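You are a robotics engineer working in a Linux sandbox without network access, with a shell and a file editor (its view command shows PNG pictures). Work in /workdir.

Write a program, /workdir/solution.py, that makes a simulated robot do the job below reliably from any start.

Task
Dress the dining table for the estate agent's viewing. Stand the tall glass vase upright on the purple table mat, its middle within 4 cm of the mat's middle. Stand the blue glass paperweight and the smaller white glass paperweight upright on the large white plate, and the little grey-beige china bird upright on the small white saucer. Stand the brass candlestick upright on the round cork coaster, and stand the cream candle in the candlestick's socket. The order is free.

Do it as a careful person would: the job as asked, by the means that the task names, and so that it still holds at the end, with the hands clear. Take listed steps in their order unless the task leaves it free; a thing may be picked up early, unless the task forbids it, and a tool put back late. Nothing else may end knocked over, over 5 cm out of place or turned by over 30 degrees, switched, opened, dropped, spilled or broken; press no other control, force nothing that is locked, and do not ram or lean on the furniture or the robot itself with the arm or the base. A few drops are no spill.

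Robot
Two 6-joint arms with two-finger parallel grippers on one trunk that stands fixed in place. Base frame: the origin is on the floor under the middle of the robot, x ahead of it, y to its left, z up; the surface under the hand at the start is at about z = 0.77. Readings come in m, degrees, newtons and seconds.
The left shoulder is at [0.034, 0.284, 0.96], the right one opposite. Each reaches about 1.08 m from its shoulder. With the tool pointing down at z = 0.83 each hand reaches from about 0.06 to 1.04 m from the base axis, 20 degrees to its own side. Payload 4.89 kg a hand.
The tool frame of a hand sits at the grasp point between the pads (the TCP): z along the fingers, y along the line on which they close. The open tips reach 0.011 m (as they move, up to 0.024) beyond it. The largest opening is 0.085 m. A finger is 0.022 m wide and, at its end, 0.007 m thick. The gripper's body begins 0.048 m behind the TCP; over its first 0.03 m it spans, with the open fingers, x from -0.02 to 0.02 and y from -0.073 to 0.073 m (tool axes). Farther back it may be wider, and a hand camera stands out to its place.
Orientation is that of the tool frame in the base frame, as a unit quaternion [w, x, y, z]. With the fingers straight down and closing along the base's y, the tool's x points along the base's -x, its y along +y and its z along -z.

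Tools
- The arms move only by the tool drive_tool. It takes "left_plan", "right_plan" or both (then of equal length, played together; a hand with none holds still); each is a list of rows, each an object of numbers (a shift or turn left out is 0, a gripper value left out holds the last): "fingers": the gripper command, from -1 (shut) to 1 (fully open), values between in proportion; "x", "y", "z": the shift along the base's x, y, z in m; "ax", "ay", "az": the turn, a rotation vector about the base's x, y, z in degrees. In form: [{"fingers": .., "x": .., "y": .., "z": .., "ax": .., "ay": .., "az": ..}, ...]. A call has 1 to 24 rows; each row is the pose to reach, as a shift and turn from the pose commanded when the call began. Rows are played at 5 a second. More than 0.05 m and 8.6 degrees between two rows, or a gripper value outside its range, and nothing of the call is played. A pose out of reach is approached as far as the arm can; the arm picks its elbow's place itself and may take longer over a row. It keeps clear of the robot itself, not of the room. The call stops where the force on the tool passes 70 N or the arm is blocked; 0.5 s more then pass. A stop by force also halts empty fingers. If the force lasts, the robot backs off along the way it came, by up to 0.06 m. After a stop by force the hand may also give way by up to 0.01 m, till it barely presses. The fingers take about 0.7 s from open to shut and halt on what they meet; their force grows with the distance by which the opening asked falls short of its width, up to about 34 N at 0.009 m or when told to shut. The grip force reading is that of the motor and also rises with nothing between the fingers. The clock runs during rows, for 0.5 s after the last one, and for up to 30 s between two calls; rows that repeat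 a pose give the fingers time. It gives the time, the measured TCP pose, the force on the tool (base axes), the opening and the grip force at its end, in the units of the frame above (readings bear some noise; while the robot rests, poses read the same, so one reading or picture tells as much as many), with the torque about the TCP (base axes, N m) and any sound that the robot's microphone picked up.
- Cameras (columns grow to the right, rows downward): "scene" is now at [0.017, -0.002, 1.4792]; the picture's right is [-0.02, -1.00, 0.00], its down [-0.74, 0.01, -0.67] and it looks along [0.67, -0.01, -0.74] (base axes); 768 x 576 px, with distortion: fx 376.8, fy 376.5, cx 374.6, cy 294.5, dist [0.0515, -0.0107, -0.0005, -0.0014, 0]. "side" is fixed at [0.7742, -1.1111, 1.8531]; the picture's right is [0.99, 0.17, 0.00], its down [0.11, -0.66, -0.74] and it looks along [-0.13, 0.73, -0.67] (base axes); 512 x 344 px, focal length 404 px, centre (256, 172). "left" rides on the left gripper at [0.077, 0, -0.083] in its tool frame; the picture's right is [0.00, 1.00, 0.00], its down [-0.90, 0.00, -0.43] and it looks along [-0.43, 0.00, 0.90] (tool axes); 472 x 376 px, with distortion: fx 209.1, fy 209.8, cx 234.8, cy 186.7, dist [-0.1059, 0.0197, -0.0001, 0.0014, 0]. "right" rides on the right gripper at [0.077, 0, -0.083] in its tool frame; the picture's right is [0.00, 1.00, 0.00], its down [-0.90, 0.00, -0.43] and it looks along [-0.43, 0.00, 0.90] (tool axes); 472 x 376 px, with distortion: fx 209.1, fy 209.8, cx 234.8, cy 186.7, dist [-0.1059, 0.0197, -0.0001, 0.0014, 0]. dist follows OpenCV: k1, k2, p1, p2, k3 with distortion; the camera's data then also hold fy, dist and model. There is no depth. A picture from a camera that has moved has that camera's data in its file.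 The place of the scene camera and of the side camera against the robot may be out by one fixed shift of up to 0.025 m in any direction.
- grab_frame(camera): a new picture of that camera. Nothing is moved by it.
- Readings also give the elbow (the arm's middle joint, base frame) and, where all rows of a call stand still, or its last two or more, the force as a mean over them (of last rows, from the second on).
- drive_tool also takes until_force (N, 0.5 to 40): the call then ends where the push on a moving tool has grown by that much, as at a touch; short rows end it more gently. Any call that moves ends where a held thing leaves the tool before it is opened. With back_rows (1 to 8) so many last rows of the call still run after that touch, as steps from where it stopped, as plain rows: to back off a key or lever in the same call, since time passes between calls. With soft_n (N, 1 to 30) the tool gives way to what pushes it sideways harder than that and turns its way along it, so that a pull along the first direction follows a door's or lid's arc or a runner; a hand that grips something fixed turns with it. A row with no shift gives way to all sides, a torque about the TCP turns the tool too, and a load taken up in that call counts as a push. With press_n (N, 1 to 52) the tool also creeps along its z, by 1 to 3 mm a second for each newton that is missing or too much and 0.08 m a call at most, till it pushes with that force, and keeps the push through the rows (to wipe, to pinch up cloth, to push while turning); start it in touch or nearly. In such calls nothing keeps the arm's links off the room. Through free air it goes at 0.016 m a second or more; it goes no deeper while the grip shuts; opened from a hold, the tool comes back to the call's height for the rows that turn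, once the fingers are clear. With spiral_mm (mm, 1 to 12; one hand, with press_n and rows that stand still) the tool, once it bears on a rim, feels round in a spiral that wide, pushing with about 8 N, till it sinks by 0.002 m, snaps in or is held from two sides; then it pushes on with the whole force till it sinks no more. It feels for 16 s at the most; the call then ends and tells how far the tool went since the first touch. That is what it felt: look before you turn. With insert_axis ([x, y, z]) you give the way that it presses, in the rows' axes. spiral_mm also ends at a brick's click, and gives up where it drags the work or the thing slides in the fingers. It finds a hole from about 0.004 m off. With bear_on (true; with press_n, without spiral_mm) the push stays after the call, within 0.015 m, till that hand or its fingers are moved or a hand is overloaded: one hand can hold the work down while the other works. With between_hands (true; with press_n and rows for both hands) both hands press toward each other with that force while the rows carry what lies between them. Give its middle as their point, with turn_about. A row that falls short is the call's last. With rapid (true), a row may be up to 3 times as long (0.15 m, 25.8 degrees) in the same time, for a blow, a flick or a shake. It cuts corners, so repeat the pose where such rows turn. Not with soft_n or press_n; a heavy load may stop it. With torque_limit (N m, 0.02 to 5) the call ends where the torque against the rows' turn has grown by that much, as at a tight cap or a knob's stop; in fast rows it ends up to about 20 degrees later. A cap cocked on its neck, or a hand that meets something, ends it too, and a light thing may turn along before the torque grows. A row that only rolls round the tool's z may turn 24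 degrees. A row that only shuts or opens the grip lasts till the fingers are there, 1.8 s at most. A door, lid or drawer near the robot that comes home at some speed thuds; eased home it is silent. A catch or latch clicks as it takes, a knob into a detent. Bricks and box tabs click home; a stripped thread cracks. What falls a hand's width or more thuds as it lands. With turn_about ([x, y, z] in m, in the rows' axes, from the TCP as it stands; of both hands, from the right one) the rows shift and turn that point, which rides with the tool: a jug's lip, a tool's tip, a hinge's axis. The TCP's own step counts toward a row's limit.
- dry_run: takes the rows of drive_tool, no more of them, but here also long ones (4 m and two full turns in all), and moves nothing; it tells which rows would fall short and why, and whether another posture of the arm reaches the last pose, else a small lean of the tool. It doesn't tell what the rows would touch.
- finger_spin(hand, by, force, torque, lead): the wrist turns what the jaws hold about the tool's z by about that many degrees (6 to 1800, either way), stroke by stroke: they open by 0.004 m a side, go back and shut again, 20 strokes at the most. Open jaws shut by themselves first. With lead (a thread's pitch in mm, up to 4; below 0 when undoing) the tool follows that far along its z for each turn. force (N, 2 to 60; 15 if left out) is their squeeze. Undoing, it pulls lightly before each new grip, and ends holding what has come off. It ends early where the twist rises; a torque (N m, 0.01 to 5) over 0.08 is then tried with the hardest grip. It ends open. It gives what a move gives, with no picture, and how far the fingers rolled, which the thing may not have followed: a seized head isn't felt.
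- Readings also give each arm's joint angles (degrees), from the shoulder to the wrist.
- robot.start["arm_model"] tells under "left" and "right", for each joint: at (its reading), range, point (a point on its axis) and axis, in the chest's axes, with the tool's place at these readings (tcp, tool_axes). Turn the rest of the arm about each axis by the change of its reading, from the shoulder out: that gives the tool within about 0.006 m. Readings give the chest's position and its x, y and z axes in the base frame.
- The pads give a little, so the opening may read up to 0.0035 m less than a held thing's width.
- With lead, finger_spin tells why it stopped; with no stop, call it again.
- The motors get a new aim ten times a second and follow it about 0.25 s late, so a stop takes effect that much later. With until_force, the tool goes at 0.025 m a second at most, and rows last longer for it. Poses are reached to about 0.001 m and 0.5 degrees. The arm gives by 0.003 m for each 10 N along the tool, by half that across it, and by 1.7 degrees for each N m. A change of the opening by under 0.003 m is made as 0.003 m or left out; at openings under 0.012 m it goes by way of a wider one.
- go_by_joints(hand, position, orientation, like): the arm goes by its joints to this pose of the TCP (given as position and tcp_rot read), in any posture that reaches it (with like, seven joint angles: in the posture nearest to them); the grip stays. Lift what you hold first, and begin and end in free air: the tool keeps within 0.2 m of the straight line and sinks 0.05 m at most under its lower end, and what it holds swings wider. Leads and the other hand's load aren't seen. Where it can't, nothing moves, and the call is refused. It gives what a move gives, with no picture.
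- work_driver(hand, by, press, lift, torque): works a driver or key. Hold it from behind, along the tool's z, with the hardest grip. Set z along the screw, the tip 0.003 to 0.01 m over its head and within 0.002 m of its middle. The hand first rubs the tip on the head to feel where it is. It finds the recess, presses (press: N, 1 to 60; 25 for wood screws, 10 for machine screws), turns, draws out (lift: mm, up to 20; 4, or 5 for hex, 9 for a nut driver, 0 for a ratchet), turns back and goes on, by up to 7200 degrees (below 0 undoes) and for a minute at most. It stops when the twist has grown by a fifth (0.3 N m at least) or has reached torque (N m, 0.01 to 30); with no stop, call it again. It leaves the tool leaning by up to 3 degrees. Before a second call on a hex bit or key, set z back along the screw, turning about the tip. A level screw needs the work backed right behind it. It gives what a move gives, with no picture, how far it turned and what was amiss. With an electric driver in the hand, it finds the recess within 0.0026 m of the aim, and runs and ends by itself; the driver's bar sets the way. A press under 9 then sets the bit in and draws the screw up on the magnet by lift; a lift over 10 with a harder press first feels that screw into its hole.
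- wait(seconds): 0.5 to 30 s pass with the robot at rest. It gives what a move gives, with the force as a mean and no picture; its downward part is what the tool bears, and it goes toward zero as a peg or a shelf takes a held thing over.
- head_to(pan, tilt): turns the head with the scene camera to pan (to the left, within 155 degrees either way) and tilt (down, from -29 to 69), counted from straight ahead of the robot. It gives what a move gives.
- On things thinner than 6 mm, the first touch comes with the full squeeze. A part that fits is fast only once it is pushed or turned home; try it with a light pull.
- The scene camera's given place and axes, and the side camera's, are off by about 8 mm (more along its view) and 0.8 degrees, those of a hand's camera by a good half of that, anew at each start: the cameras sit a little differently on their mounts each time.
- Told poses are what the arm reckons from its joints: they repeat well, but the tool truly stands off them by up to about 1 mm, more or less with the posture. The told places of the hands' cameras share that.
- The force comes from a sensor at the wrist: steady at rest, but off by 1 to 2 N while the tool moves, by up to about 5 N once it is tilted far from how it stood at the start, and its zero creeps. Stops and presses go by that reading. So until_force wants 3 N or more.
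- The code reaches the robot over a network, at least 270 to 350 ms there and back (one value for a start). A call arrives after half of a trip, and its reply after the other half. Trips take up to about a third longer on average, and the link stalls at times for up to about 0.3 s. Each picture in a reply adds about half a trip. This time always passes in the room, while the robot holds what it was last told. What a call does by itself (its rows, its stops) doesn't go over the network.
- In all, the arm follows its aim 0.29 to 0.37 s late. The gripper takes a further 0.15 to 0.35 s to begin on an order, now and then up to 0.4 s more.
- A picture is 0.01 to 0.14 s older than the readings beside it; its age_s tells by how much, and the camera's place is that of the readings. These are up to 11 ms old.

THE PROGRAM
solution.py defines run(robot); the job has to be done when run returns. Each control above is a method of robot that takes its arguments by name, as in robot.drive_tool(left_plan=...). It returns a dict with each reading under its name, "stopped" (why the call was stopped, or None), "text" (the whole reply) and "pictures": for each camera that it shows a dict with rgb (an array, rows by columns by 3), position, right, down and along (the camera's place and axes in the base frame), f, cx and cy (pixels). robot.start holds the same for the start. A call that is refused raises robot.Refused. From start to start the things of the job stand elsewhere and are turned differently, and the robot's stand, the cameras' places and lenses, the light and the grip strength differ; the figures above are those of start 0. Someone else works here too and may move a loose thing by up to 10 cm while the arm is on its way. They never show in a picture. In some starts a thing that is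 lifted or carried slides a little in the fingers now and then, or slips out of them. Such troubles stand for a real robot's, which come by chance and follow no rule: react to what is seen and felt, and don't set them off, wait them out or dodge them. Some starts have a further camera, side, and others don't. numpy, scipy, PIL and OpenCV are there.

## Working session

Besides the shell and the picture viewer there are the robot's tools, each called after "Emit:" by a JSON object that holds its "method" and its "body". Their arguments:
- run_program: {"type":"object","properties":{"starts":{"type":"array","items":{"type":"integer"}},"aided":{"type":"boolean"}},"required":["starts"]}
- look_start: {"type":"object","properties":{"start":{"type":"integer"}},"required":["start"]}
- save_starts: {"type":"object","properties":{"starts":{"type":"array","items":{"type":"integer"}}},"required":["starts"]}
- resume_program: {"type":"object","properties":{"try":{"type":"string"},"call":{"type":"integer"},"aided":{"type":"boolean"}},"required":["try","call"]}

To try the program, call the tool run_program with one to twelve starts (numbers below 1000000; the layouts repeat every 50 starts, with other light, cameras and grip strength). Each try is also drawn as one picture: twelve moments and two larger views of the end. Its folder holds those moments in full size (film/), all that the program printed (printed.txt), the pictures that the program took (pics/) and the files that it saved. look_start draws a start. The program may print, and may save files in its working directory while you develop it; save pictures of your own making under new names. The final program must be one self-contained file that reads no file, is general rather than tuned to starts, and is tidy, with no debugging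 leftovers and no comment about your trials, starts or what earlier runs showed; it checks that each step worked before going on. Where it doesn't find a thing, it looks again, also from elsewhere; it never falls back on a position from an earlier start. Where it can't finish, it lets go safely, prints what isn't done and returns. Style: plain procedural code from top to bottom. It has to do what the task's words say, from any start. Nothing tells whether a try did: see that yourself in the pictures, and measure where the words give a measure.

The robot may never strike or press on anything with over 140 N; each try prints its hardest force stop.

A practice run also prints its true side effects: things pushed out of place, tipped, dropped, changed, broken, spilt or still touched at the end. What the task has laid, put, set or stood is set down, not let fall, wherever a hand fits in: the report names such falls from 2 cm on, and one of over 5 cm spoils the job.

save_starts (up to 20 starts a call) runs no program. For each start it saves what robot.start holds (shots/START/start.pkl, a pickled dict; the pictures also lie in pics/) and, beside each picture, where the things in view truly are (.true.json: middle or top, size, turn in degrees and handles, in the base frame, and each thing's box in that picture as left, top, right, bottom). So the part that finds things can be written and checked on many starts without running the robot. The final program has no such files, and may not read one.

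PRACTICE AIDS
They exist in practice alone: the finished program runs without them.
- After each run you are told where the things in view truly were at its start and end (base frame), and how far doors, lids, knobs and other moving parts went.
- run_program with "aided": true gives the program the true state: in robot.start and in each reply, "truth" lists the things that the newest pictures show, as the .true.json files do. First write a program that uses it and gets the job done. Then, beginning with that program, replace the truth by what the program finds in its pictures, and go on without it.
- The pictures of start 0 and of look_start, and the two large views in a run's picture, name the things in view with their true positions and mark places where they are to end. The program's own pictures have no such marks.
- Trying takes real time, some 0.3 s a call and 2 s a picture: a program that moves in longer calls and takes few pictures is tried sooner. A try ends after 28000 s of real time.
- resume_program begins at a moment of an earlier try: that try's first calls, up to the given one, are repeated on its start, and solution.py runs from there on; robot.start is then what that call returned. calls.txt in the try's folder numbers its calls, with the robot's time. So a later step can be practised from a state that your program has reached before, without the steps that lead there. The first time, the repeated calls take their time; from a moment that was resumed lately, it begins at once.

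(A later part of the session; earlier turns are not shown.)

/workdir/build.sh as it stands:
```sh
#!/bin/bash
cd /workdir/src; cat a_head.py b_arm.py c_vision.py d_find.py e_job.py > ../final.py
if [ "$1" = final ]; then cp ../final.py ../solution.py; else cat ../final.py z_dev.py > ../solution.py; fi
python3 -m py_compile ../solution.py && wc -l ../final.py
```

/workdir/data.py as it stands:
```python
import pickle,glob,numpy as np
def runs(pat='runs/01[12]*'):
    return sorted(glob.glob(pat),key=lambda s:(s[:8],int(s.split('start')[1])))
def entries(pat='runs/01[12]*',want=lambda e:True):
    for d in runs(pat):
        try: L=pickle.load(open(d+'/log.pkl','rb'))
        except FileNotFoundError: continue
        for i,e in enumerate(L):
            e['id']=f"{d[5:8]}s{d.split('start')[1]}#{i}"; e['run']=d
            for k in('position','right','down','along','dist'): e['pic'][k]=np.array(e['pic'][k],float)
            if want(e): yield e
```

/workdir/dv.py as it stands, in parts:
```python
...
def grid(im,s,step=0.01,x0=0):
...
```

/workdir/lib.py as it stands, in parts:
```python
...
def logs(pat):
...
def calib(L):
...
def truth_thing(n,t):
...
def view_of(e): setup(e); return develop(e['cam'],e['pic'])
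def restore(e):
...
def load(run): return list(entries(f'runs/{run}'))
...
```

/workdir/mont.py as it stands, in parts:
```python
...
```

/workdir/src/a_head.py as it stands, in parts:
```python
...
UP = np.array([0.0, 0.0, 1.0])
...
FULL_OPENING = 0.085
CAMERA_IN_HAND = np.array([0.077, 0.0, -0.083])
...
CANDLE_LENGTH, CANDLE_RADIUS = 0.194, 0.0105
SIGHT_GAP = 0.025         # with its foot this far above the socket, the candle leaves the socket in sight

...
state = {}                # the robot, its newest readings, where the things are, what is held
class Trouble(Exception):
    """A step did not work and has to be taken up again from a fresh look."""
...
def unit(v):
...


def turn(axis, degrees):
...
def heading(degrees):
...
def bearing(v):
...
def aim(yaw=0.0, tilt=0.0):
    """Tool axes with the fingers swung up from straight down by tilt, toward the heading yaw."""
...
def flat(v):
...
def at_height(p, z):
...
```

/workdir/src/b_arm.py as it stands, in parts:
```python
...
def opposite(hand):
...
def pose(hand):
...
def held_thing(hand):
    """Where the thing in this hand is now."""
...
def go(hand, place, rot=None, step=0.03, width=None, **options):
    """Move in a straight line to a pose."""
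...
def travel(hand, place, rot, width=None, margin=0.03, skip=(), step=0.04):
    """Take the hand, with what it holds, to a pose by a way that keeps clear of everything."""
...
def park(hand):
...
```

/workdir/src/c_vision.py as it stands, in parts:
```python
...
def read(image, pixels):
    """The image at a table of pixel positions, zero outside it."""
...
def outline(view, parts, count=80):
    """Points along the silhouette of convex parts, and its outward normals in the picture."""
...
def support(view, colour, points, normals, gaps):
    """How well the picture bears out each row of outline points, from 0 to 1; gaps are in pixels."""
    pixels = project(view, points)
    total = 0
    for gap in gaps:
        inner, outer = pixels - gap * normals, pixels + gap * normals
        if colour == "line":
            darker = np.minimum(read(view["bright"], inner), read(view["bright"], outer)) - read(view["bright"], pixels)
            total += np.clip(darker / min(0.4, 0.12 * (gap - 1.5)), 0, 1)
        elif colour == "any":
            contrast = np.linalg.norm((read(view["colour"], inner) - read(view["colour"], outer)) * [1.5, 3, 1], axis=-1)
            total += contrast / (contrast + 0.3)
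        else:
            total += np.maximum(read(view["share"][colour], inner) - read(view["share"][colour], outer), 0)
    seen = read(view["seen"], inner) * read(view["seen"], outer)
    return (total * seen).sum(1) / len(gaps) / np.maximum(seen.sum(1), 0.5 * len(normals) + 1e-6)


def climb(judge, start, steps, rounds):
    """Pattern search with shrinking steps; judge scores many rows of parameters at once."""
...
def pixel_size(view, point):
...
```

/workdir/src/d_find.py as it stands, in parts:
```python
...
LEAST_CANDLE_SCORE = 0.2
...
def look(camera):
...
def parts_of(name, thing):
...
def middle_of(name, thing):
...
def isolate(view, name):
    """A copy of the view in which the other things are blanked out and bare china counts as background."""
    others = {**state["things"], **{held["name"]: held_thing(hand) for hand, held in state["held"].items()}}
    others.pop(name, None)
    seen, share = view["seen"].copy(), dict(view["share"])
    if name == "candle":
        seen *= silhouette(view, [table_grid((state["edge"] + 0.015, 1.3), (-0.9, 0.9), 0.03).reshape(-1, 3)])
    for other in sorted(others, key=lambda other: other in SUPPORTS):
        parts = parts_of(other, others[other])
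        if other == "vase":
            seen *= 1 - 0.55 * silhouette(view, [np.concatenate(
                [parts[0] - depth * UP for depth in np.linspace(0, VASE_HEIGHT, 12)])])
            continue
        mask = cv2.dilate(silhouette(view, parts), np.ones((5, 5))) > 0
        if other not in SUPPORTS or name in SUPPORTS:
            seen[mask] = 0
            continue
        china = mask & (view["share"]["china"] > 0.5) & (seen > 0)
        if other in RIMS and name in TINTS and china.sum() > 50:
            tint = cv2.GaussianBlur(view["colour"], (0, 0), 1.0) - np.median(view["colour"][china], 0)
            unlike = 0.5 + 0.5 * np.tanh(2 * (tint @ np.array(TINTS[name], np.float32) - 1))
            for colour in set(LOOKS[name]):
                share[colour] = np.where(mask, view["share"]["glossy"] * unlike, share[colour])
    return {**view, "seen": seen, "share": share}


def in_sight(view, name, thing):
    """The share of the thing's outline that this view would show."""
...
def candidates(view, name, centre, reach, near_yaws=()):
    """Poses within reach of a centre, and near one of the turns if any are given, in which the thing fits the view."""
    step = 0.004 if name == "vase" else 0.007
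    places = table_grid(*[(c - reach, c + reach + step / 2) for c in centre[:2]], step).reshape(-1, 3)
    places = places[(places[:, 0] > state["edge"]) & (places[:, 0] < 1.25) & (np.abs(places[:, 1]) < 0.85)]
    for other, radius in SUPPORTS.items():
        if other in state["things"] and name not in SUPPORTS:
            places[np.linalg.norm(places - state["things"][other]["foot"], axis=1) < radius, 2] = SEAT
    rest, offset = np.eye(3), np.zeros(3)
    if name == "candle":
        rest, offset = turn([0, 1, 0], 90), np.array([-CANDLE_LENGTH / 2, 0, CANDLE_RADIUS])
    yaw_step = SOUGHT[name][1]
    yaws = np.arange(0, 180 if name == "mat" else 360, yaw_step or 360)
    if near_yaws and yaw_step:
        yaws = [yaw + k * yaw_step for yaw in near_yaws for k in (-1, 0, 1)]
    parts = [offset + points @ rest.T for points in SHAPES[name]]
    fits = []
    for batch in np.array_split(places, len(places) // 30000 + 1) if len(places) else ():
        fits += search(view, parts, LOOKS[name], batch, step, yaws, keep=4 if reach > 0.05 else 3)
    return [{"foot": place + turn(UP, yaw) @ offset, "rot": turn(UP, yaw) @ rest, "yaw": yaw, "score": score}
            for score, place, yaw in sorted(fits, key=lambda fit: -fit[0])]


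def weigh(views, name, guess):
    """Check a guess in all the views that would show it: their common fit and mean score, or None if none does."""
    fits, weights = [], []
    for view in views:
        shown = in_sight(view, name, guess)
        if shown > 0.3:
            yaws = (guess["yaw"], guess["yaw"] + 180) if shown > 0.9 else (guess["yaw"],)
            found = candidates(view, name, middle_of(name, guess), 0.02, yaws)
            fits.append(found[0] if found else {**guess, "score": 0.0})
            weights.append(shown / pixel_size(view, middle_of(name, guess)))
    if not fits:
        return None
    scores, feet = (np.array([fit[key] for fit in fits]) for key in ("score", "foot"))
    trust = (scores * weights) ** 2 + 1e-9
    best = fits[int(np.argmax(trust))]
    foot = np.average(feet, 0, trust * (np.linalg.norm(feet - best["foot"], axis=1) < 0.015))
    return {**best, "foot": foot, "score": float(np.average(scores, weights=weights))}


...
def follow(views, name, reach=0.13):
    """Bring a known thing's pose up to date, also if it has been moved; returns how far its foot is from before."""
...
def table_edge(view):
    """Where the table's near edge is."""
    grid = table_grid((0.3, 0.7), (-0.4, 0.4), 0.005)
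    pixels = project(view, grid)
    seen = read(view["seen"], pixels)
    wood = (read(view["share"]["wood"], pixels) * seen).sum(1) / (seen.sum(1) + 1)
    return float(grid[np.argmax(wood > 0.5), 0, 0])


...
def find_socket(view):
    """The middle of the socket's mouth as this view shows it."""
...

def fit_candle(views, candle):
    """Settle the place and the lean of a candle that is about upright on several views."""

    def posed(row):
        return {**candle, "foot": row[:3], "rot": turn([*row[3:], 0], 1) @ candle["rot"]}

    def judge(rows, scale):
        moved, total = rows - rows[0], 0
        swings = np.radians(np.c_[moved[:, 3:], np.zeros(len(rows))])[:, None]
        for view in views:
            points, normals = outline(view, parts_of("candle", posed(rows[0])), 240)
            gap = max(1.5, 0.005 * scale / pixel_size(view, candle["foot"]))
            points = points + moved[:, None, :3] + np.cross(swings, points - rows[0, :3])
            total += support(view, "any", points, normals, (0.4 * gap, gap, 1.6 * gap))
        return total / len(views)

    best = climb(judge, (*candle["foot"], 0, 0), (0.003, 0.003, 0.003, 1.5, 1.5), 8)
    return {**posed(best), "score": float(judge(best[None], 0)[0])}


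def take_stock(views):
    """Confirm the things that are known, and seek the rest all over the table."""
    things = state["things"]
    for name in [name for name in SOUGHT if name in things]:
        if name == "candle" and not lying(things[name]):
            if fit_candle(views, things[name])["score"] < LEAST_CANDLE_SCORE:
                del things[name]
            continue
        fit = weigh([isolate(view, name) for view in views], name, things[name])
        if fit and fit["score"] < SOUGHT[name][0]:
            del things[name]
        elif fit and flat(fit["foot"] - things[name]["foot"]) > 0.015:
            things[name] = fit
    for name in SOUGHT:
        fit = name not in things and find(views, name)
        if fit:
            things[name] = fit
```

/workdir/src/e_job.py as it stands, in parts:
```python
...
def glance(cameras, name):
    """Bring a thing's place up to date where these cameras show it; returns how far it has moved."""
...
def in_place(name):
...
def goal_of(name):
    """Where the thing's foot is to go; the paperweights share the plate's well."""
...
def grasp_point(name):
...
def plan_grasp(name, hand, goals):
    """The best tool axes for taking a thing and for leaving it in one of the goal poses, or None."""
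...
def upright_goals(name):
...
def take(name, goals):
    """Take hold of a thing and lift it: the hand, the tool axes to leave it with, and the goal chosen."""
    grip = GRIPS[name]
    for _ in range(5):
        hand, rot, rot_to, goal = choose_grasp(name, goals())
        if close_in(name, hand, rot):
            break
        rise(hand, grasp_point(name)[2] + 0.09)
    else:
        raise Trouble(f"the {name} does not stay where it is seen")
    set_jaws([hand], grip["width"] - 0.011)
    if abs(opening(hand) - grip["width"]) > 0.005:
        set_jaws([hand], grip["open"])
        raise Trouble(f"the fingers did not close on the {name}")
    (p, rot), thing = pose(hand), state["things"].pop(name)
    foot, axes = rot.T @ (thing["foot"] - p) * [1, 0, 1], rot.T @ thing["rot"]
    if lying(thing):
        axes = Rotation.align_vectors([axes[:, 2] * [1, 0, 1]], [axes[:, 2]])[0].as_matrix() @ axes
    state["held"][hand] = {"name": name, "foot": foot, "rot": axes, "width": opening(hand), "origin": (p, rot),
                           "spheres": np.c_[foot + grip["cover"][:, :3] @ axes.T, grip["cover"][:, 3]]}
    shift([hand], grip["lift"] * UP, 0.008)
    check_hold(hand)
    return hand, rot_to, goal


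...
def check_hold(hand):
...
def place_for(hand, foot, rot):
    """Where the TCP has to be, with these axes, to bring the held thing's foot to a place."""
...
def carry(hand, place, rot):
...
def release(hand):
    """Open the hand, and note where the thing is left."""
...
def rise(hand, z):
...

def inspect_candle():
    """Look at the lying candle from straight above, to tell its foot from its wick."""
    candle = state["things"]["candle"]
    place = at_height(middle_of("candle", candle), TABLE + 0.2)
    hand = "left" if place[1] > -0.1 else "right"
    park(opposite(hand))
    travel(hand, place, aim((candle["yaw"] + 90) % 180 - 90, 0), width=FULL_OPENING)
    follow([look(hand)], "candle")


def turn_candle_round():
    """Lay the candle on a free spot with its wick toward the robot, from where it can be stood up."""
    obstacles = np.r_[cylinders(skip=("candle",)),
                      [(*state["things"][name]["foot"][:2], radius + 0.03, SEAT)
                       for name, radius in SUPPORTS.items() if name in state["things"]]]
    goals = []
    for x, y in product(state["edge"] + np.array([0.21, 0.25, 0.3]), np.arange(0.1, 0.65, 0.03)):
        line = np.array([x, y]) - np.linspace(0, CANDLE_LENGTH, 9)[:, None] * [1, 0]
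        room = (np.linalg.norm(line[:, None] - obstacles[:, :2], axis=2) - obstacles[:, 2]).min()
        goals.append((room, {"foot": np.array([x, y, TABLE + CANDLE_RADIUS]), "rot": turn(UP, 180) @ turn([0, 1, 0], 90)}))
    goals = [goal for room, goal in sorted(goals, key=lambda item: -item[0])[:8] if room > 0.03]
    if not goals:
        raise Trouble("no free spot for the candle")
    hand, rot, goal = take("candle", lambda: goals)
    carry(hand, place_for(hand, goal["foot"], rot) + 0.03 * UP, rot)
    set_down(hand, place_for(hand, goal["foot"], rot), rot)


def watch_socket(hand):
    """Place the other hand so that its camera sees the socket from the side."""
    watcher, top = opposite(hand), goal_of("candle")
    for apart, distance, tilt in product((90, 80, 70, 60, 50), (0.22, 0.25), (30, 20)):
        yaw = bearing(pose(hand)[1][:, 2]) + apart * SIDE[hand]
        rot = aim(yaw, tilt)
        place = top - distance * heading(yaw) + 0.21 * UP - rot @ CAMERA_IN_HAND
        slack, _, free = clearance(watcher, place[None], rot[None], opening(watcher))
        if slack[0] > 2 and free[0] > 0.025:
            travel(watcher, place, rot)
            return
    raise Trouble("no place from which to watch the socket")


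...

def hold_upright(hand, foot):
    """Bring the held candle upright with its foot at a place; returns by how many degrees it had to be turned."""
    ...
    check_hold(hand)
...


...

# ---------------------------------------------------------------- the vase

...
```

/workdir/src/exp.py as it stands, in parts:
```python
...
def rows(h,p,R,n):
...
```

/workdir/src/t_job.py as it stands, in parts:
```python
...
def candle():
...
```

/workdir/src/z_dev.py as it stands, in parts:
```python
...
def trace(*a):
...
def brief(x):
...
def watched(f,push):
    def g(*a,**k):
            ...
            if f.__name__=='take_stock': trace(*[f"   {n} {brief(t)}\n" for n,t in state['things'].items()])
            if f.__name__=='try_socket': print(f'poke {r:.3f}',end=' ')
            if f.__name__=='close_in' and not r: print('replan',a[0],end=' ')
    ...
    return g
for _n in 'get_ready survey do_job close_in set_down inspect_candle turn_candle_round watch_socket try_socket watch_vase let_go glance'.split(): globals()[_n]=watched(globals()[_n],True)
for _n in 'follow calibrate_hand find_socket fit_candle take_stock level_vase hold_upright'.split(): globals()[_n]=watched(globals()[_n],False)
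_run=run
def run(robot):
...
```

View /workdir/viz/a.png

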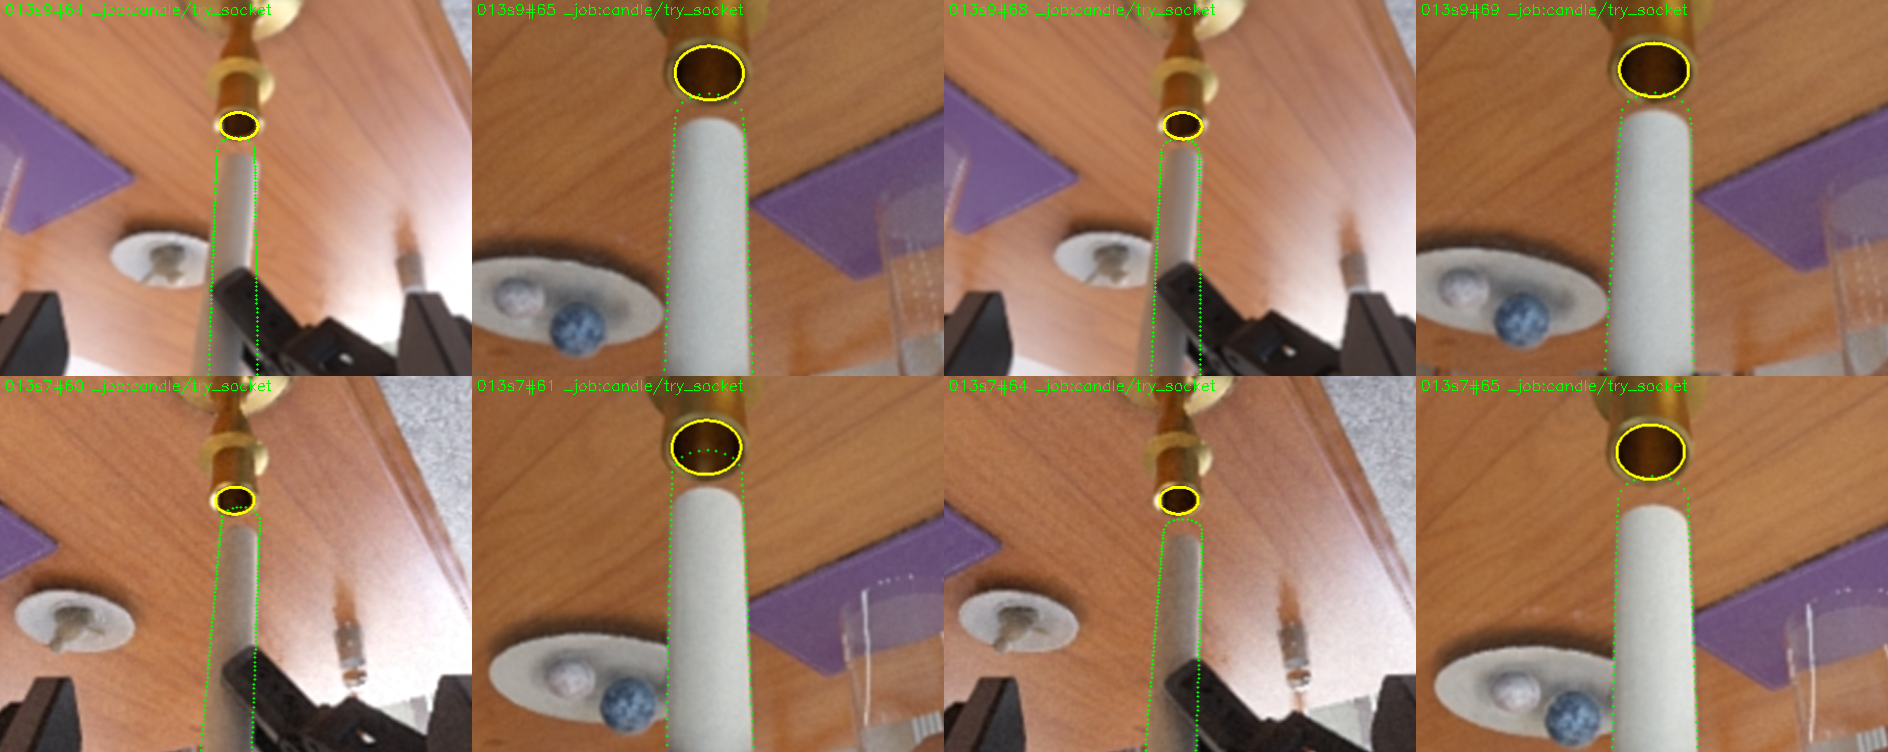

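```bash
cd /workdir && python3 - <<'E'
s=open('src/c_vision.py').read()
a=s.index('        elif colour == "any":'); b=s.index('        else:\n            total += np.maximum(read(view["share"]')
s=s[:a]+s[b:]
open('src/c_vision.py','w').write(s)
s=open('src/d_find.py').read()
a=s.index('def fit_candle'); b=s.index('def take_stock')
s=s[:a]+'''def fit_candle(view, candle):
    """Settle an upright candle on a view: its height, its place across the view, and its lean."""
    ahead = unit(at_height(candle["foot"] - view["position"], 0))
    across = np.cross(UP, ahead)
    shifts, leans = np.array([UP, across]), np.array([ahead, across])

    def posed(row):
        return {**candle, "foot": candle["foot"] + row[:2] @ shifts, "rot": turn(row[2:] @ leans, 1) @ candle["rot"]}

    def judge(rows, scale):
        here, moved = posed(rows[0]), (rows - rows[0])[:, None]
        points, normals = outline(view, parts_of("candle", here), 240)
        points = points + moved[..., :2] @ shifts + np.cross(np.radians(moved[..., 2:] @ leans), points - here["foot"])
        gap = max(1.5, 0.007 * scale / pixel_size(view, candle["foot"]))
        return support(view, "china", points, normals, (0.4 * gap, gap, 1.6 * gap))

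    best = climb(judge, np.zeros(4), (0.004, 0.003, 1.5, 1.5), 9)
    return {**posed(best), "score": float(judge(best[None], 0)[0])}


'''+s[b:]
s=s.replace('''            if fit_candle(views, things[name])["score"] < LEAST_CANDLE_SCORE:''','''            if max(fit_candle(view, things[name])["score"] for view in views) < LEAST_CANDLE_SCORE:''')
s=s.replace('''    """Where the table's near edge is."""''','''    """Where the table's near edge is; its front face shows as 3 cm more of wood."""''').replace("return float(grid[np.argmax(wood > 0.5), 0, 0])","return float(grid[np.argmax(wood > 0.5), 0, 0]) + 0.03")
s=s.replace('(places[:, 0] > state["edge"])','(places[:, 0] > state["edge"] - 0.02)').replace('(state["edge"] + 0.015, 1.3)','(state["edge"] + 0.02, 1.3)')
open('src/d_find.py','w').write(s)
E
cat > t11.py <<'E'
from lib import *
import sys
np.set_printoptions(precision=1,suppress=True,linewidth=150)
for run in sys.argv[1:]:
    L=load(run)
    for e in [e for e in L if e['tag'].endswith('inspect_candle')][:1]:
        v=restore(e); state['edge']+=.03; v=isolate(v,'candle'); T=truth_thing('candle',e['truth']['candle']); print('edge',state['edge'],in_sight(v,'candle',T),[(round(f['yaw']),round(f['score'],2),f['foot']*1000) for f in candidates(v,'candle',middle_of('candle',T),.02,(0,180))])
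    for e in [e for e in L if e['tag'].endswith('try_socket') and e['cam']=='left']:
        v=restore(e); top=find_socket(v); p,rot=pose('left'); t=e['truth']['candle']
        state['held']['left'].update(foot=np.array([.055,0,.078]),rot=turn([0,1,0],-135))
        c=fit_candle(v,held_thing('left'))
        u=heading(bearing(rot[:,2])); B=np.array([u,np.cross(UP,u),UP])
        print(e['id'],'foot in hand',rot.T@(c['foot']-p)*1000,'lean uv',np.degrees(B@c['rot'][:,2])[:2],'prior',np.degrees(B@held_thing('left')['rot'][:,2])[:2],'true',t['tilt'],'centre err',B@(middle_of('candle',c)-t['centre'])*1000,round(c['score'],2))
for L in logs('runs/012*'):
    calib(L)
    for e in [e for e in L if e['tag']=='over stick'][1:]:
        v=view_of(e); p,rot=pose('left'); t=e['truth']['candle']; state['things']={'stick':truth_thing('stick',e['truth']['stick'])}
        state['held']['left']=dict(name='candle',foot=np.array([.055,0,.078]),rot=turn([0,1,0],-135)); top=find_socket(v)
        c=fit_candle(v,held_thing('left'))
        u=heading(bearing(rot[:,2])); B=np.array([u,np.cross(UP,u),UP])
        print(e['id'],'foot in hand',rot.T@(c['foot']-p)*1000,'lean uv',np.degrees(B@c['rot'][:,2])[:2],'prior',np.degrees(B@held_thing('left')['rot'][:,2])[:2],'true',t['tilt'],'centre err',B@(middle_of('candle',c)-t['centre'])*1000,round(c['score'],2),'foot-socket',B@(c['foot']-top)*1000)
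E
python3 t11.py 013_start9 013_start7
```

```text
edge 0.4800000000000001 0.8500000238418579 [(180, 0.96, array([668.2, 309.5, 780.5])), (0, 0.95, array([483.2, 310.6, 780.5]))]
013s9#63 foot in hand [55.6 -0.7 78.7] lean uv [-2.6 -5.4] prior [-0.7 -5.9] true 6 centre err [-4.4 -0.4  0.5] 0.64
013s9#65 foot in hand [55.6 -0.1 78.7] lean uv [ 3.5 -0.8] prior [ 4.1 -0.9] true 4 centre err [-1.7 -0.7  0.7] 0.68
013s9#67 foot in hand [55.8 -0.7 78.9] lean uv [-1.2  0.3] prior [ 3.7 -0.5] true 4 centre err [-8.4 -0.  -0.7] 0.66
013s9#69 foot in hand [55.4 -0.7 78.4] lean uv [-1.4  0.3] prior [ 3.7 -0.5] true 4 centre err [-9.   0.4  0.9] 0.66
013s9#71 foot in hand [55.7 -0.2 78.8] lean uv [0.1 0. ] prior [ 3.7 -0.5] true 4 centre err [-6.9 -0.1  0.2] 0.68
013s9#73 foot in hand [55.9 -0.2 79. ] lean uv [ 1.9 -0.2] prior [ 3.7 -0.5] true 4 centre err [-3.8 -0.3  0.2] 0.68
013s9#75 foot in hand [55.9 -0.4 79. ] lean uv [-1.1  0.2] prior [ 3.7 -0.5] true 4 centre err [-8.5  0.2 -0.4] 0.66
edge 0.4850000000000001 0.8324218988418579 [(180, 0.9, array([670.2, 311.6, 780.5])), (0, 0.89, array([485.5, 311. , 780.5]))]
013s7#59 foot in hand [55.7 -1.5 78.9] lean uv [-4.3 -4.1] prior [-0.5 -6.1] true 5 centre err [-7.5  1.   1.2] 0.66
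013s7#61 foot in hand [55.9 -1.1 79.1] lean uv [ 3.4 -0.3] prior [ 4.2 -1.4] true 4 centre err [-2.9  0.3  0.8] 0.68
013s7#63 foot in hand [55.8 -0.7 79. ] lean uv [ 4.6 -0.9] prior [ 4.4 -1.9] true 4 centre err [-0.9  0.4  1. ] 0.68
013s7#65 foot in hand [55.6 -0.9 78.7] lean uv [ 3.  -0.3] prior [ 4.2 -1.4] true 4 centre err [-3.1  0.5  1. ] 0.66
013s7#105 foot in hand [54.9  0.3 78. ] lean uv [-8.8 11.2] prior [-2.6 11.8] true 12 centre err [-12.7  -0.6   1.3] 0.55
013s7#107 foot in hand [54.9  1.  77.9] lean uv [-6.5 -1.4] prior [ 4.5 -0.3] true 4 centre err [-19.9  -0.8   1.7] 0.52
012s7#40 foot in hand [54.  -1.4 77. ] lean uv [-4.1  1.4] prior [-0.1 -0. ] true 1 centre err [-8.2  0.4  0.8] 0.62 foot-socket [-5.7 -0.8 27.1]
012s9#40 foot in hand [55.3 -1.3 78.2] lean uv [-2.4  0.9] prior [-0.2  0.1] true 1 centre err [-2.9 -0.7 -0.4] 0.71 foot-socket [-5.8 -0.3 25.7]
012s10#40 foot in hand [55.2  1.2 78.2] lean uv [-6.7 -0.7] prior [-0.2 -0.4] true 1 centre err [-11.4   0.2  -1.4] 0.62 foot-socket [-5.1  1.6 26.3]
012s12#41 foot in hand [53.9  1.6 76.9] lean uv [-6.8 -1.1] prior [-0.1 -0.3] true 1 centre err [-11.3  -0.5   1.6] 0.57 foot-socket [-8.7  0.2 27.3]
012s13#40 foot in hand [54.4  0.2 77.4] lean uv [-8.6  0.8] prior [-0.2 -0. ] true 1 centre err [-15.9   1.5   0.6] 0.55 foot-socket [-8.3 -0.4 26.7]
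012s14#40 foot in hand [55.6  1.9 78.6] lean uv [-11.   -1.2] prior [-0.3  0.1] true 0 centre err [-18.2  -0.6  -1.5] 0.54 foot-socket [-4.6 -0.  25.4]
012s15#40 foot in hand [54.6 -2.7 77.7] lean uv [-6.2  2.2] prior [0.1 0. ] true 2 centre err [-11.1   0.6  -0.8] 0.46 foot-socket [-5.1 -3.4 25.8]
012s16#42 foot in hand [54.5 -0.2 77.5] lean uv [-16.    0.2] prior [-0.   0.1] true 0 centre err [-27.1   0.   -1.8] 0.51 foot-socket [-5.6 -1.1 28. ]
012s17#40 foot in hand [56.2  0.  79.2] lean uv [ 4.5 -0.5] prior [ 0.2 -0. ] true 1 centre err [ 4.7 -1.1  0.2] 0.76 foot-socket [-6.   0.7 25.5]
012s18#40 foot in hand [53.7  0.4 76.7] lean uv [-10.3   0.5] prior [ 0.3 -0.3] true 2 centre err [-20.8   1.6   0.8] 0.52 foot-socket [-7.7 -0.1 28.4]
```

```bash
cd /workdir && python3 - <<'E'
s=open('src/d_find.py').read()
s=s.replace('''    """Settle an upright candle on a view: its height, its place across the view, and its lean."""
    ahead = unit(at_height(candle["foot"] - view["position"], 0))
    across = np.cross(UP, ahead)
    shifts, leans = np.array([UP, across]), np.array([ahead, across])

    def posed(row):
        return {**candle, "foot": candle["foot"] + row[:2] @ shifts, "rot": turn(row[2:] @ leans, 1) @ candle["rot"]}
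''','''    """Settle an upright candle on a view: its height, and its place and lean across the view."""
    ahead = unit(at_height(candle["foot"] - view["position"], 0))
    shifts = np.array([UP, np.cross(UP, ahead)])

    def posed(row):
        return {**candle, "foot": candle["foot"] + row[:2] @ shifts, "rot": turn(ahead, row[2]) @ candle["rot"]}
''').replace("np.cross(np.radians(moved[..., 2:] @ leans), points - here","np.cross(np.radians(moved[..., 2:]) * ahead, points - here").replace("climb(judge, np.zeros(4), (0.004, 0.003, 1.5, 1.5), 9)","climb(judge, np.zeros(3), (0.004, 0.003, 1.5), 9)")
s=s.replace('''(guess["yaw"], guess["yaw"] + 180) if shown > 0.9 else (guess["yaw"],)''','''(guess["yaw"], guess["yaw"] + 180) if name == "bird" else (guess["yaw"],)''')
open('src/d_find.py','w').write(s)

s=open('src/e_job.py').read()
a=s.index('def inspect_candle'); b=s.index('def turn_candle_round')
s=s[:a]+'''def inspect_candle():
    """Look at the lying candle from straight above, to tell its flat foot from its pointed end."""
    for _ in range(3):
        candle = state["things"]["candle"]
        middle, rot = middle_of("candle", candle), aim((candle["yaw"] + 90) % 180 - 90, -15)
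        hand = "left" if middle[1] > -0.1 else "right"
        park(opposite(hand))
        travel(hand, middle + 0.26 * UP - rot @ CAMERA_IN_HAND, rot, width=FULL_OPENING)
        view = look(hand)
        follow([view], "candle")
        candle = state["things"]["candle"]
        if flat(middle_of("candle", candle) - middle) < 0.03:
            break
    both_ways = (candle["yaw"], candle["yaw"] + 180)
    state["things"]["candle"] = candidates(isolate(view, "candle"), "candle", middle_of("candle", candle), 0.02, both_ways)[0]


'''+s[b:]
a=s.index('def watch_socket'); b=s.index('# ---------------------------------------------------------------- the vase')
s=s[:a]+'''def note_candle(hand, candle):
    p, rot = pose(hand)
    state["held"][hand].update(foot=rot.T @ (candle["foot"] - p), rot=rot.T @ candle["rot"])


def upright_axes(hand, rot):
    """The tool axes nearest to these in which the held candle is upright."""
    return Rotation.align_vectors([UP], [rot @ state["held"][hand]["rot"][:, 2]])[0].as_matrix() @ rot


def line_up(hand):
    """Hold the candle upright over the socket, by sight; returns where the socket is."""
    for _ in range(4):
        view = look(hand)
        top, candle = find_socket(view), fit_candle(view, held_thing(hand))
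        if candle["score"] < LEAST_CANDLE_SCORE:
            raise Trouble("the candle is not to be seen in the hand")
        note_candle(hand, candle)
        if np.linalg.norm(candle["foot"] - top - SIGHT_GAP * UP) < 0.005 and candle["rot"][2, 2] > np.cos(np.radians(1.5)):
            break
        rot = upright_axes(hand, pose(hand)[1])
        go(hand, place_for(hand, top + SIGHT_GAP * UP, rot), rot, step=0.008)
        check_hold(hand)
    return top


def try_socket(hand, top):
    """Lower the candle's foot onto a point at the socket's mouth; returns how deep it has sunk."""
    for _ in range(5):
        miss = top + 0.005 * UP - held_thing(hand)["foot"]
        if flat(miss) < 0.0004 and miss[2] > -0.003:
            break
        if shift([hand], miss, 0.004, until_force=4):
            break
    shift([hand], -0.034 * UP, 0.0015, until_force=4)
    check_hold(hand)
    candle = held_thing(hand)
    depth = top[2] - candle["foot"][2]
    if depth < INSERTED:
        # The foot rests on the rim, so its height is known, and with that how far along the line of sight it is.
        p, rot = pose(hand)
        sight = candle["foot"] - p - rot @ CAMERA_IN_HAND
        note_candle(hand, {**candle, "foot": candle["foot"] + np.clip(depth, -0.012, 0.004) * sight / sight[2]})
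    return depth


def stand_candle():
    if not in_place("stick"):
        raise Trouble("the candlestick is not in its place yet")
    inspect_candle()
    park("right")
    if not plan_grasp("candle", "left", upright_goals("candle")):
        turn_candle_round()
        inspect_candle()
    hand, rot, _ = take("candle", lambda: upright_goals("candle"))
    glance(["scene"], "stick")
    rot = upright_axes(hand, rot)
    carry(hand, place_for(hand, goal_of("candle") + SIGHT_GAP * UP, rot), rot)
    for k in range(14):
        depth = try_socket(hand, line_up(hand) + 0.0005 * np.sqrt(max(0, k - 2)) * heading(137.5 * k))
        if depth > INSERTED:
            break
        shift([hand], (max(depth, 0) + SIGHT_GAP) * UP, 0.006)
    else:
        raise Trouble("the candle does not go into the socket")
    shift([hand], -0.015 * UP, 0.001, until_force=10)
    release(hand)
    go(hand, pose(hand)[0] - 0.08 * pose(hand)[1][:, 2], step=0.015)
    candle = fit_candle(look(hand), state["things"]["candle"])
    if candle["score"] < LEAST_CANDLE_SCORE or candle["rot"][2, 2] < np.cos(np.radians(8)):
        raise Trouble("the candle does not stand upright in the socket")


'''+s[b:]
s=s.replace('''        rise(hand, grasp_point(name)[2] + 0.09)
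''','''        rise(hand, grasp_point(name)[2] + 0.09)
        if name == "candle":
            inspect_candle()
''')
open('src/e_job.py','w').write(s)
s=open('src/a_head.py').read()
s=s.replace("SIGHT_GAP =","INSERTED = 0.015          # a candle that has sunk this far is in the socket\nSIGHT_GAP =")
open('src/a_head.py','w').write(s)
s=open('src/z_dev.py').read()
s=s.replace("watch_socket try_socket","line_up try_socket").replace(" hold_upright","")
s=s.replace("if f.__name__=='try_socket': print(f'poke {r:.3f}',end=' ')","if f.__name__=='try_socket': print(f'poke {r*1000:.1f}',end=' ')")
s=s.replace("_run=run","""_note=note_candle
def note_candle(hand,c):
    _note(hand,c); trace('   in hand',brief(state['held'][hand]['foot']),brief(state['held'][hand]['rot'][:,2]))
_shift=shift
def shift(hands,by,step,**o):
    a=held_thing(hands[0])['foot'] if STACK and STACK[-1]=='try_socket' else None
    r=_shift(hands,by,step,**o)
    if a is not None: trace('   foot',brief(a),brief(held_thing(hands[0])['foot']))
    return r
_run=run""")
open('src/z_dev.py','w').write(s)
E
./build.sh; sed -n '1,/>> do_job:candle$/p' runs/013_start9/trace.txt | grep -v "pic " | cut -c1-200 | sed -n '1,112p'
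```

```text
1362 ../final.py
>> get_ready
1.4 
2.8 l2 [0.544, 0.1324, 1.2098] F[-0.1, 0.2, -0.3] w0.0853 r2 [0.5145, -0.3196, 1.2097] F[-0.2, 0.1, -0.4] w0.0853 
7.0 l11 [0.42, 0.5197, 1.1801] F[0.0, -0.4, 0.2] w0.0853 r11 [0.4202, -0.5199, 1.1804] F[0.6, 0.1, -0.4] w0.0853 
10.0 l5 [0.4998, 0.3599, 1.2004] F[-0.5, 0.0, 0.4] w0.0853 r5 [0.4999, -0.3601, 1.1997] F[0.3, -0.5, -0.2] w0.0853 
   = calibrate_hand left 0.4233 
   = calibrate_hand right 0.4571 
>> survey
   = take_stock None 
   plate <[0.8333, -0.4447, 0.77] y0 s0.98 ax[0.0, 0.0, 1.0]>
    saucer <[0.9117, 0.2934, 0.77] y0 s0.86 ax[0.0, 0.0, 1.0]>
    blue <[0.6157, -0.5415, 0.77] y0 s0.66 ax[0.0, 0.0, 1.0]>
    stick <[0.75, 0.2564, 0.77] y0 s0.81 ax[0.0, 0.0, 1.0]>
    coaster <[0.6022, 0.0254, 0.77] y0 s0.95 ax[0.0, 0.0, 1.0]>
    vase <[0.748, 0.0121, 0.77] y0 s0.51 ax[0.0, 0.0, 1.0]>
    mat <[0.9366, 0.007, 0.77] y1 s0.88 ax[0.0, 0.0, 1.0]>
    candle <[0.667, 0.3109, 0.7805] y180 s0.85 ax[-1.0, 0.0037, 0.0]>
    bird <[0.7104, -0.1445, 0.77] y180 s0.74 ax[0.0, 0.0, 1.0]>
    salt <[0.6471, 0.5004, 0.77] y0 s0.81 ax[0.0, 0.0, 1.0]>
    white <[0.5356, -0.2035, 0.77] y0 s0.87 ax[0.0, 0.0, 1.0]>

>> do_job:vase
>> do_job:vase/watch_vase
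34.1 l8 [0.6489, 0.1109, 1.21] F[-0.1, 0.2, 0.7] w0.0853 r8 [0.6491, -0.0866, 1.2099] F[0.9, -0.7, -0.3] w0.0853 
   = follow vase 0.0041 <[0.75, 0.0086, 0.77] y0 s0.66 ax[0.0, 0.0, 1.0]>
>> do_job:vase/glance
   = follow mat 0.0038 <[0.9401, 0.0083, 0.77] y0 s0.87 ax[0.0, 0.0, 1.0]>
   = glance mat 0.0038 
39.5 l4 [0.7582, 0.0648, 1.1588] F[0.3, 0.3, 0.9] w0.03 r4 [0.7579, -0.0479, 1.1595] F[0.7, -1.7, -1.4] w0.0305 
   = follow vase 0.0018 <[0.7516, 0.0094, 0.77] y0 s0.66 ax[0.0, 0.0, 1.0]>
44.3 l13 [0.7599, 0.0651, 1.0994] F[0.6, -0.1, 1.2] w0.03 r13 [0.7599, -0.0469, 1.0987] F[0.6, -0.9, -1.0] w0.0305 
46.1 l1 [0.7598, 0.0637, 1.0993] F[1.9, -4.1, 1.1] w0.0088 r1 [0.7599, -0.0449, 1.0989] F[1.5, 4.0, -1.0] w0.0095 
48.5 l7 [0.7603, 0.0644, 1.1218] F[1.6, -3.8, -8.4] w0.0088 r7 [0.7601, -0.0446, 1.1214] F[-0.9, 2.8, -10.2] w0.0092  vase[0.75, 0.01, 0.961] y-90 t0 f0.792
   = level_vase True 
50.5 l5 [0.7968, 0.0631, 1.1214] F[0.1, -4.1, -7.7] w0.0088 r5 [0.7962, -0.046, 1.1209] F[-0.1, 3.3, -10.1] w0.0092  vase[0.786, 0.009, 0.961] y-90 t0 f0.792
   = level_vase True 
52.5 l5 [0.8347, 0.0639, 1.1222] F[0.7, -4.1, -7.3] w0.0088 r5 [0.8342, -0.0449, 1.1216] F[-0.1, 3.9, -10.1] w0.0092  vase[0.825, 0.01, 0.961] y-90 t0 f0.792
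   = level_vase True 
54.6 l5 [0.8728, 0.0634, 1.1217] F[0.0, -4.3, -7.9] w0.0088 r5 [0.8724, -0.0456, 1.1213] F[0.7, 3.2, -10.0] w0.0092  vase[0.863, 0.009, 0.961] y-90 t0 f0.792
   = level_vase True 
56.6 l5 [0.91, 0.0631, 1.1233] F[0.6, -2.8, -8.2] w0.0088 r5 [0.9095, -0.0456, 1.1226] F[0.3, 2.6, -9.6] w0.0092  vase[0.9, 0.009, 0.962] y-90 t0 f0.793
   = level_vase True 
58.6 l5 [0.9487, 0.0631, 1.1231] F[-0.3, -4.0, -7.7] w0.0088 r5 [0.9483, -0.0459, 1.1226] F[0.8, 3.0, -9.8] w0.0092  vase[0.939, 0.009, 0.962] y-90 t0 f0.793
   = level_vase True 
62.2 l23 [0.9478, 0.063, 1.1059] F[1.7, -3.6, -0.4] w0.0085 r23 [0.9482, -0.046, 1.1055] F[0.9, 1.8, -4.1] w0.0085 row 14 (left hand): the force on the tool changed vase[0.939, 0.009, 0.945] y-90 t0 f
64.4 l1 [0.9473, 0.064, 1.1075] F[-1.2, 2.8, 2.4] w0.0305 r1 [0.949, -0.0474, 1.1052] F[1.9, -3.7, -2.7] w0.03 
66.6 l6 [0.9191, 0.0647, 1.1658] F[0.5, 0.2, 0.5] w0.0305 r6 [0.9192, -0.0467, 1.1651] F[0.4, -1.9, -2.0] w0.0305 
>> do_job:vase/watch_vase
69.1 l4 [0.8409, 0.107, 1.2103] F[0.6, -0.2, 0.4] w0.0853 r4 [0.8407, -0.0914, 1.2109] F[0.3, -0.5, -0.5] w0.0853 
   = follow vase 0.0010 <[0.9399, 0.0071, 0.776] y0 s0.62 ax[0.0, 0.0, 1.0]>
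>> do_job:vase/glance
   = follow mat 0.0010 <[0.9397, 0.0092, 0.77] y-0 s0.93 ax[0.0, 0.0, 1.0]>
   = glance mat 0.0010 
75.3 l11 [0.4994, 0.3605, 1.1995] F[-0.3, -0.2, 0.3] w0.0853 r11 [0.4998, -0.3598, 1.199] F[0.0, -0.6, -0.3] w0.0853 
>> do_job:blue
77.6 l5 [0.4198, 0.5195, 1.1807] F[-0.2, -0.7, 0.3] w0.0853 
>> do_job:blue/close_in:blue
82.1 r10 [0.6151, -0.5418, 0.8902] F[0.4, -0.1, -0.3] w0.0853 
   = follow blue 0.0042 <[0.6146, -0.5375, 0.77] y0 s0.84 ax[0.0, 0.0, 1.0]>
85.7 r10 [0.6149, -0.537, 0.8447] F[0.2, 0.3, 0.6] w0.0853 
   = follow blue 0.0006 <[0.6151, -0.5374, 0.77] y0 s0.86 ax[0.0, 0.0, 1.0]>
89.1 r9 [0.6151, -0.5381, 0.8003] F[-0.1, 0.3, -0.1] w0.0853 
   = follow blue 0.0025 <[0.6175, -0.5364, 0.77] y0 s0.74 ax[0.0, 0.0, 1.0]>
   = close_in blue right True 
91.3 r1 [0.6151, -0.5382, 0.8006] F[0.6, -0.3, 0.3] w0.0752 
93.3 r5 [0.6143, -0.5379, 0.8404] F[0.1, -0.1, -5.5] w0.0752  blue[0.613, -0.538, 0.845] y156 t0 f0.81
>> do_job:blue/glance
   = follow plate 0.0020 <[0.8353, -0.4444, 0.77] y0 s0.99 ax[0.0, 0.0, 1.0]>
   = glance plate 0.0020 
97.8 r14 [0.8736, -0.4458, 0.8401] F[-0.3, -0.1, -5.5] w0.0752  blue[0.872, -0.446, 0.845] y156 t0 f0.809
>> do_job:blue/glance
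   = follow plate 0.0046 <[0.8324, -0.4408, 0.77] y0 s0.86 ax[0.0, 0.0, 1.0]>
   = glance plate 0.0046 
100.2 r1 [0.8708, -0.4416, 0.8407] F[0.0, 0.0, -5.4] w0.0752  blue[0.87, -0.442, 0.845] y156 t0 f0.81
>> do_job:blue/set_down
102.4 r6 [0.8694, -0.4417, 0.8186] F[0.4, -0.3, -4.6] w0.0752  blue[0.868, -0.442, 0.823] y156 t0 f0.788
105.5 r16 [0.8706, -0.4422, 0.8069] F[-0.9, 0.5, -3.7] w0.0752 row 11 (right hand): the force on the tool change blue[0.869, -0.442, 0.812] y156 t0 f0.776
107.1 r1 [0.8705, -0.4422, 0.807] F[-0.7, 0.2, -0.3] w0.0853 
108.9 r4 [0.8698, -0.4422, 0.887] F[-0.1, -0.8, -0.5] w0.0853 
   = follow blue 0.0052 <[0.8676, -0.4409, 0.776] y0 s0.63 ax[0.0, 0.0, 1.0]>
>> do_job:white
>> do_job:white/close_in:white
114.7 r13 [0.5359, -0.2033, 0.8839] F[-0.4, -0.2, -0.1] w0.0785 
   = follow white 0.0013 <[0.5368, -0.204, 0.77] y0 s0.80 ax[0.0, 0.0, 1.0]>
118.0 r9 [0.5366, -0.2037, 0.8391] F[0.1, -0.5, 0.1] w0.0785  white[0.609, -0.165, 0.793] y80 t0 f0.77
   = follow white 0.0924 <[0.6165, -0.1571, 0.77] y0 s0.46 ax[0.0, 0.0, 1.0]>
   = close_in white right False 
120.3 r3 [0.5367, -0.204, 0.8839] F[0.2, -0.4, -0.6] w0.0785 
>> do_job:white/close_in:white
122.7 r3 [0.6165, -0.157, 0.884] F[-0.3, 0.2, -0.2] w0.0785 
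   = follow white 0.0105 <[0.6093, -0.1649, 0.77] y0 s0.76 ax[0.0, 0.0, 1.0]>
126.3 r10 [0.6096, -0.1647, 0.8389] F[0.2, -0.4, -0.3] w0.0785 
   = follow white 0.0005 <[0.6089, -0.1647, 0.77] y0 s0.67 ax[0.0, 0.0, 1.0]>
129.7 r9 [0.609, -0.1648, 0.7941] F[0.3, 0.0, 0.3] w0.0785 
   = follow white 0.0022 <[0.611, -0.1642, 0.77] y0 s0.63 ax[0.0, 0.0, 1.0]>
   = close_in white right True 
132.1 r1 [0.6089, -0.165, 0.7943] F[0.1, -0.6, 0.4] w0.0587 
134.1 r5 [0.6087, -0.1649, 0.8341] F[0.0, 0.2, -3.2] w0.0587  white[0.609, -0.165, 0.833] y80 t0 f0.81
>> do_job:white/glance
   = glance plate 0.0000 
139.2 r17 [0.7808, -0.4406, 0.8344] F[-0.5, -1.4, -2.3] w0.0587  white[0.781, -0.441, 0.833] y80 t0 f0.81
>> do_job:white/glance
   = follow plate 0.0008 <[0.8326, -0.4401, 0.77] y0 s0.99 ax[0.0, 0.0, 1.0]>
   = glance plate 0.0008 
141.6 r1 [0.7809, -0.439, 0.8341] F[0.0, -0.3, -2.4] w0.0587  white[0.781, -0.439, 0.833] y80 t0 f0.81
>> do_job:white/set_down
143.8 r6 [0.7804, -0.4389, 0.8125] F[-0.4, 0.1, -2.2] w0.0587  white[0.78, -0.439, 0.811] y80 t0 f0.788
146.8 r17 [0.7802, -0.4388, 0.8006] F[-0.2, -0.5, -2.2] w0.0587 row 11 (right hand): the force on the tool change white[0.78, -0.439, 0.799] y80 t0 f0.776
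148.4 r1 [0.7803, -0.4388, 0.8007] F[-0.2, -0.3, -0.2] w0.078 
150.2 r4 [0.78, -0.4387, 0.881] F[0.4, -1.1, -0.2] w0.078 
   = follow white 0.0015 <[0.7808, -0.4394, 0.776] y0 s0.73 ax[0.0, 0.0, 1.0]>
>> do_job:bird
```

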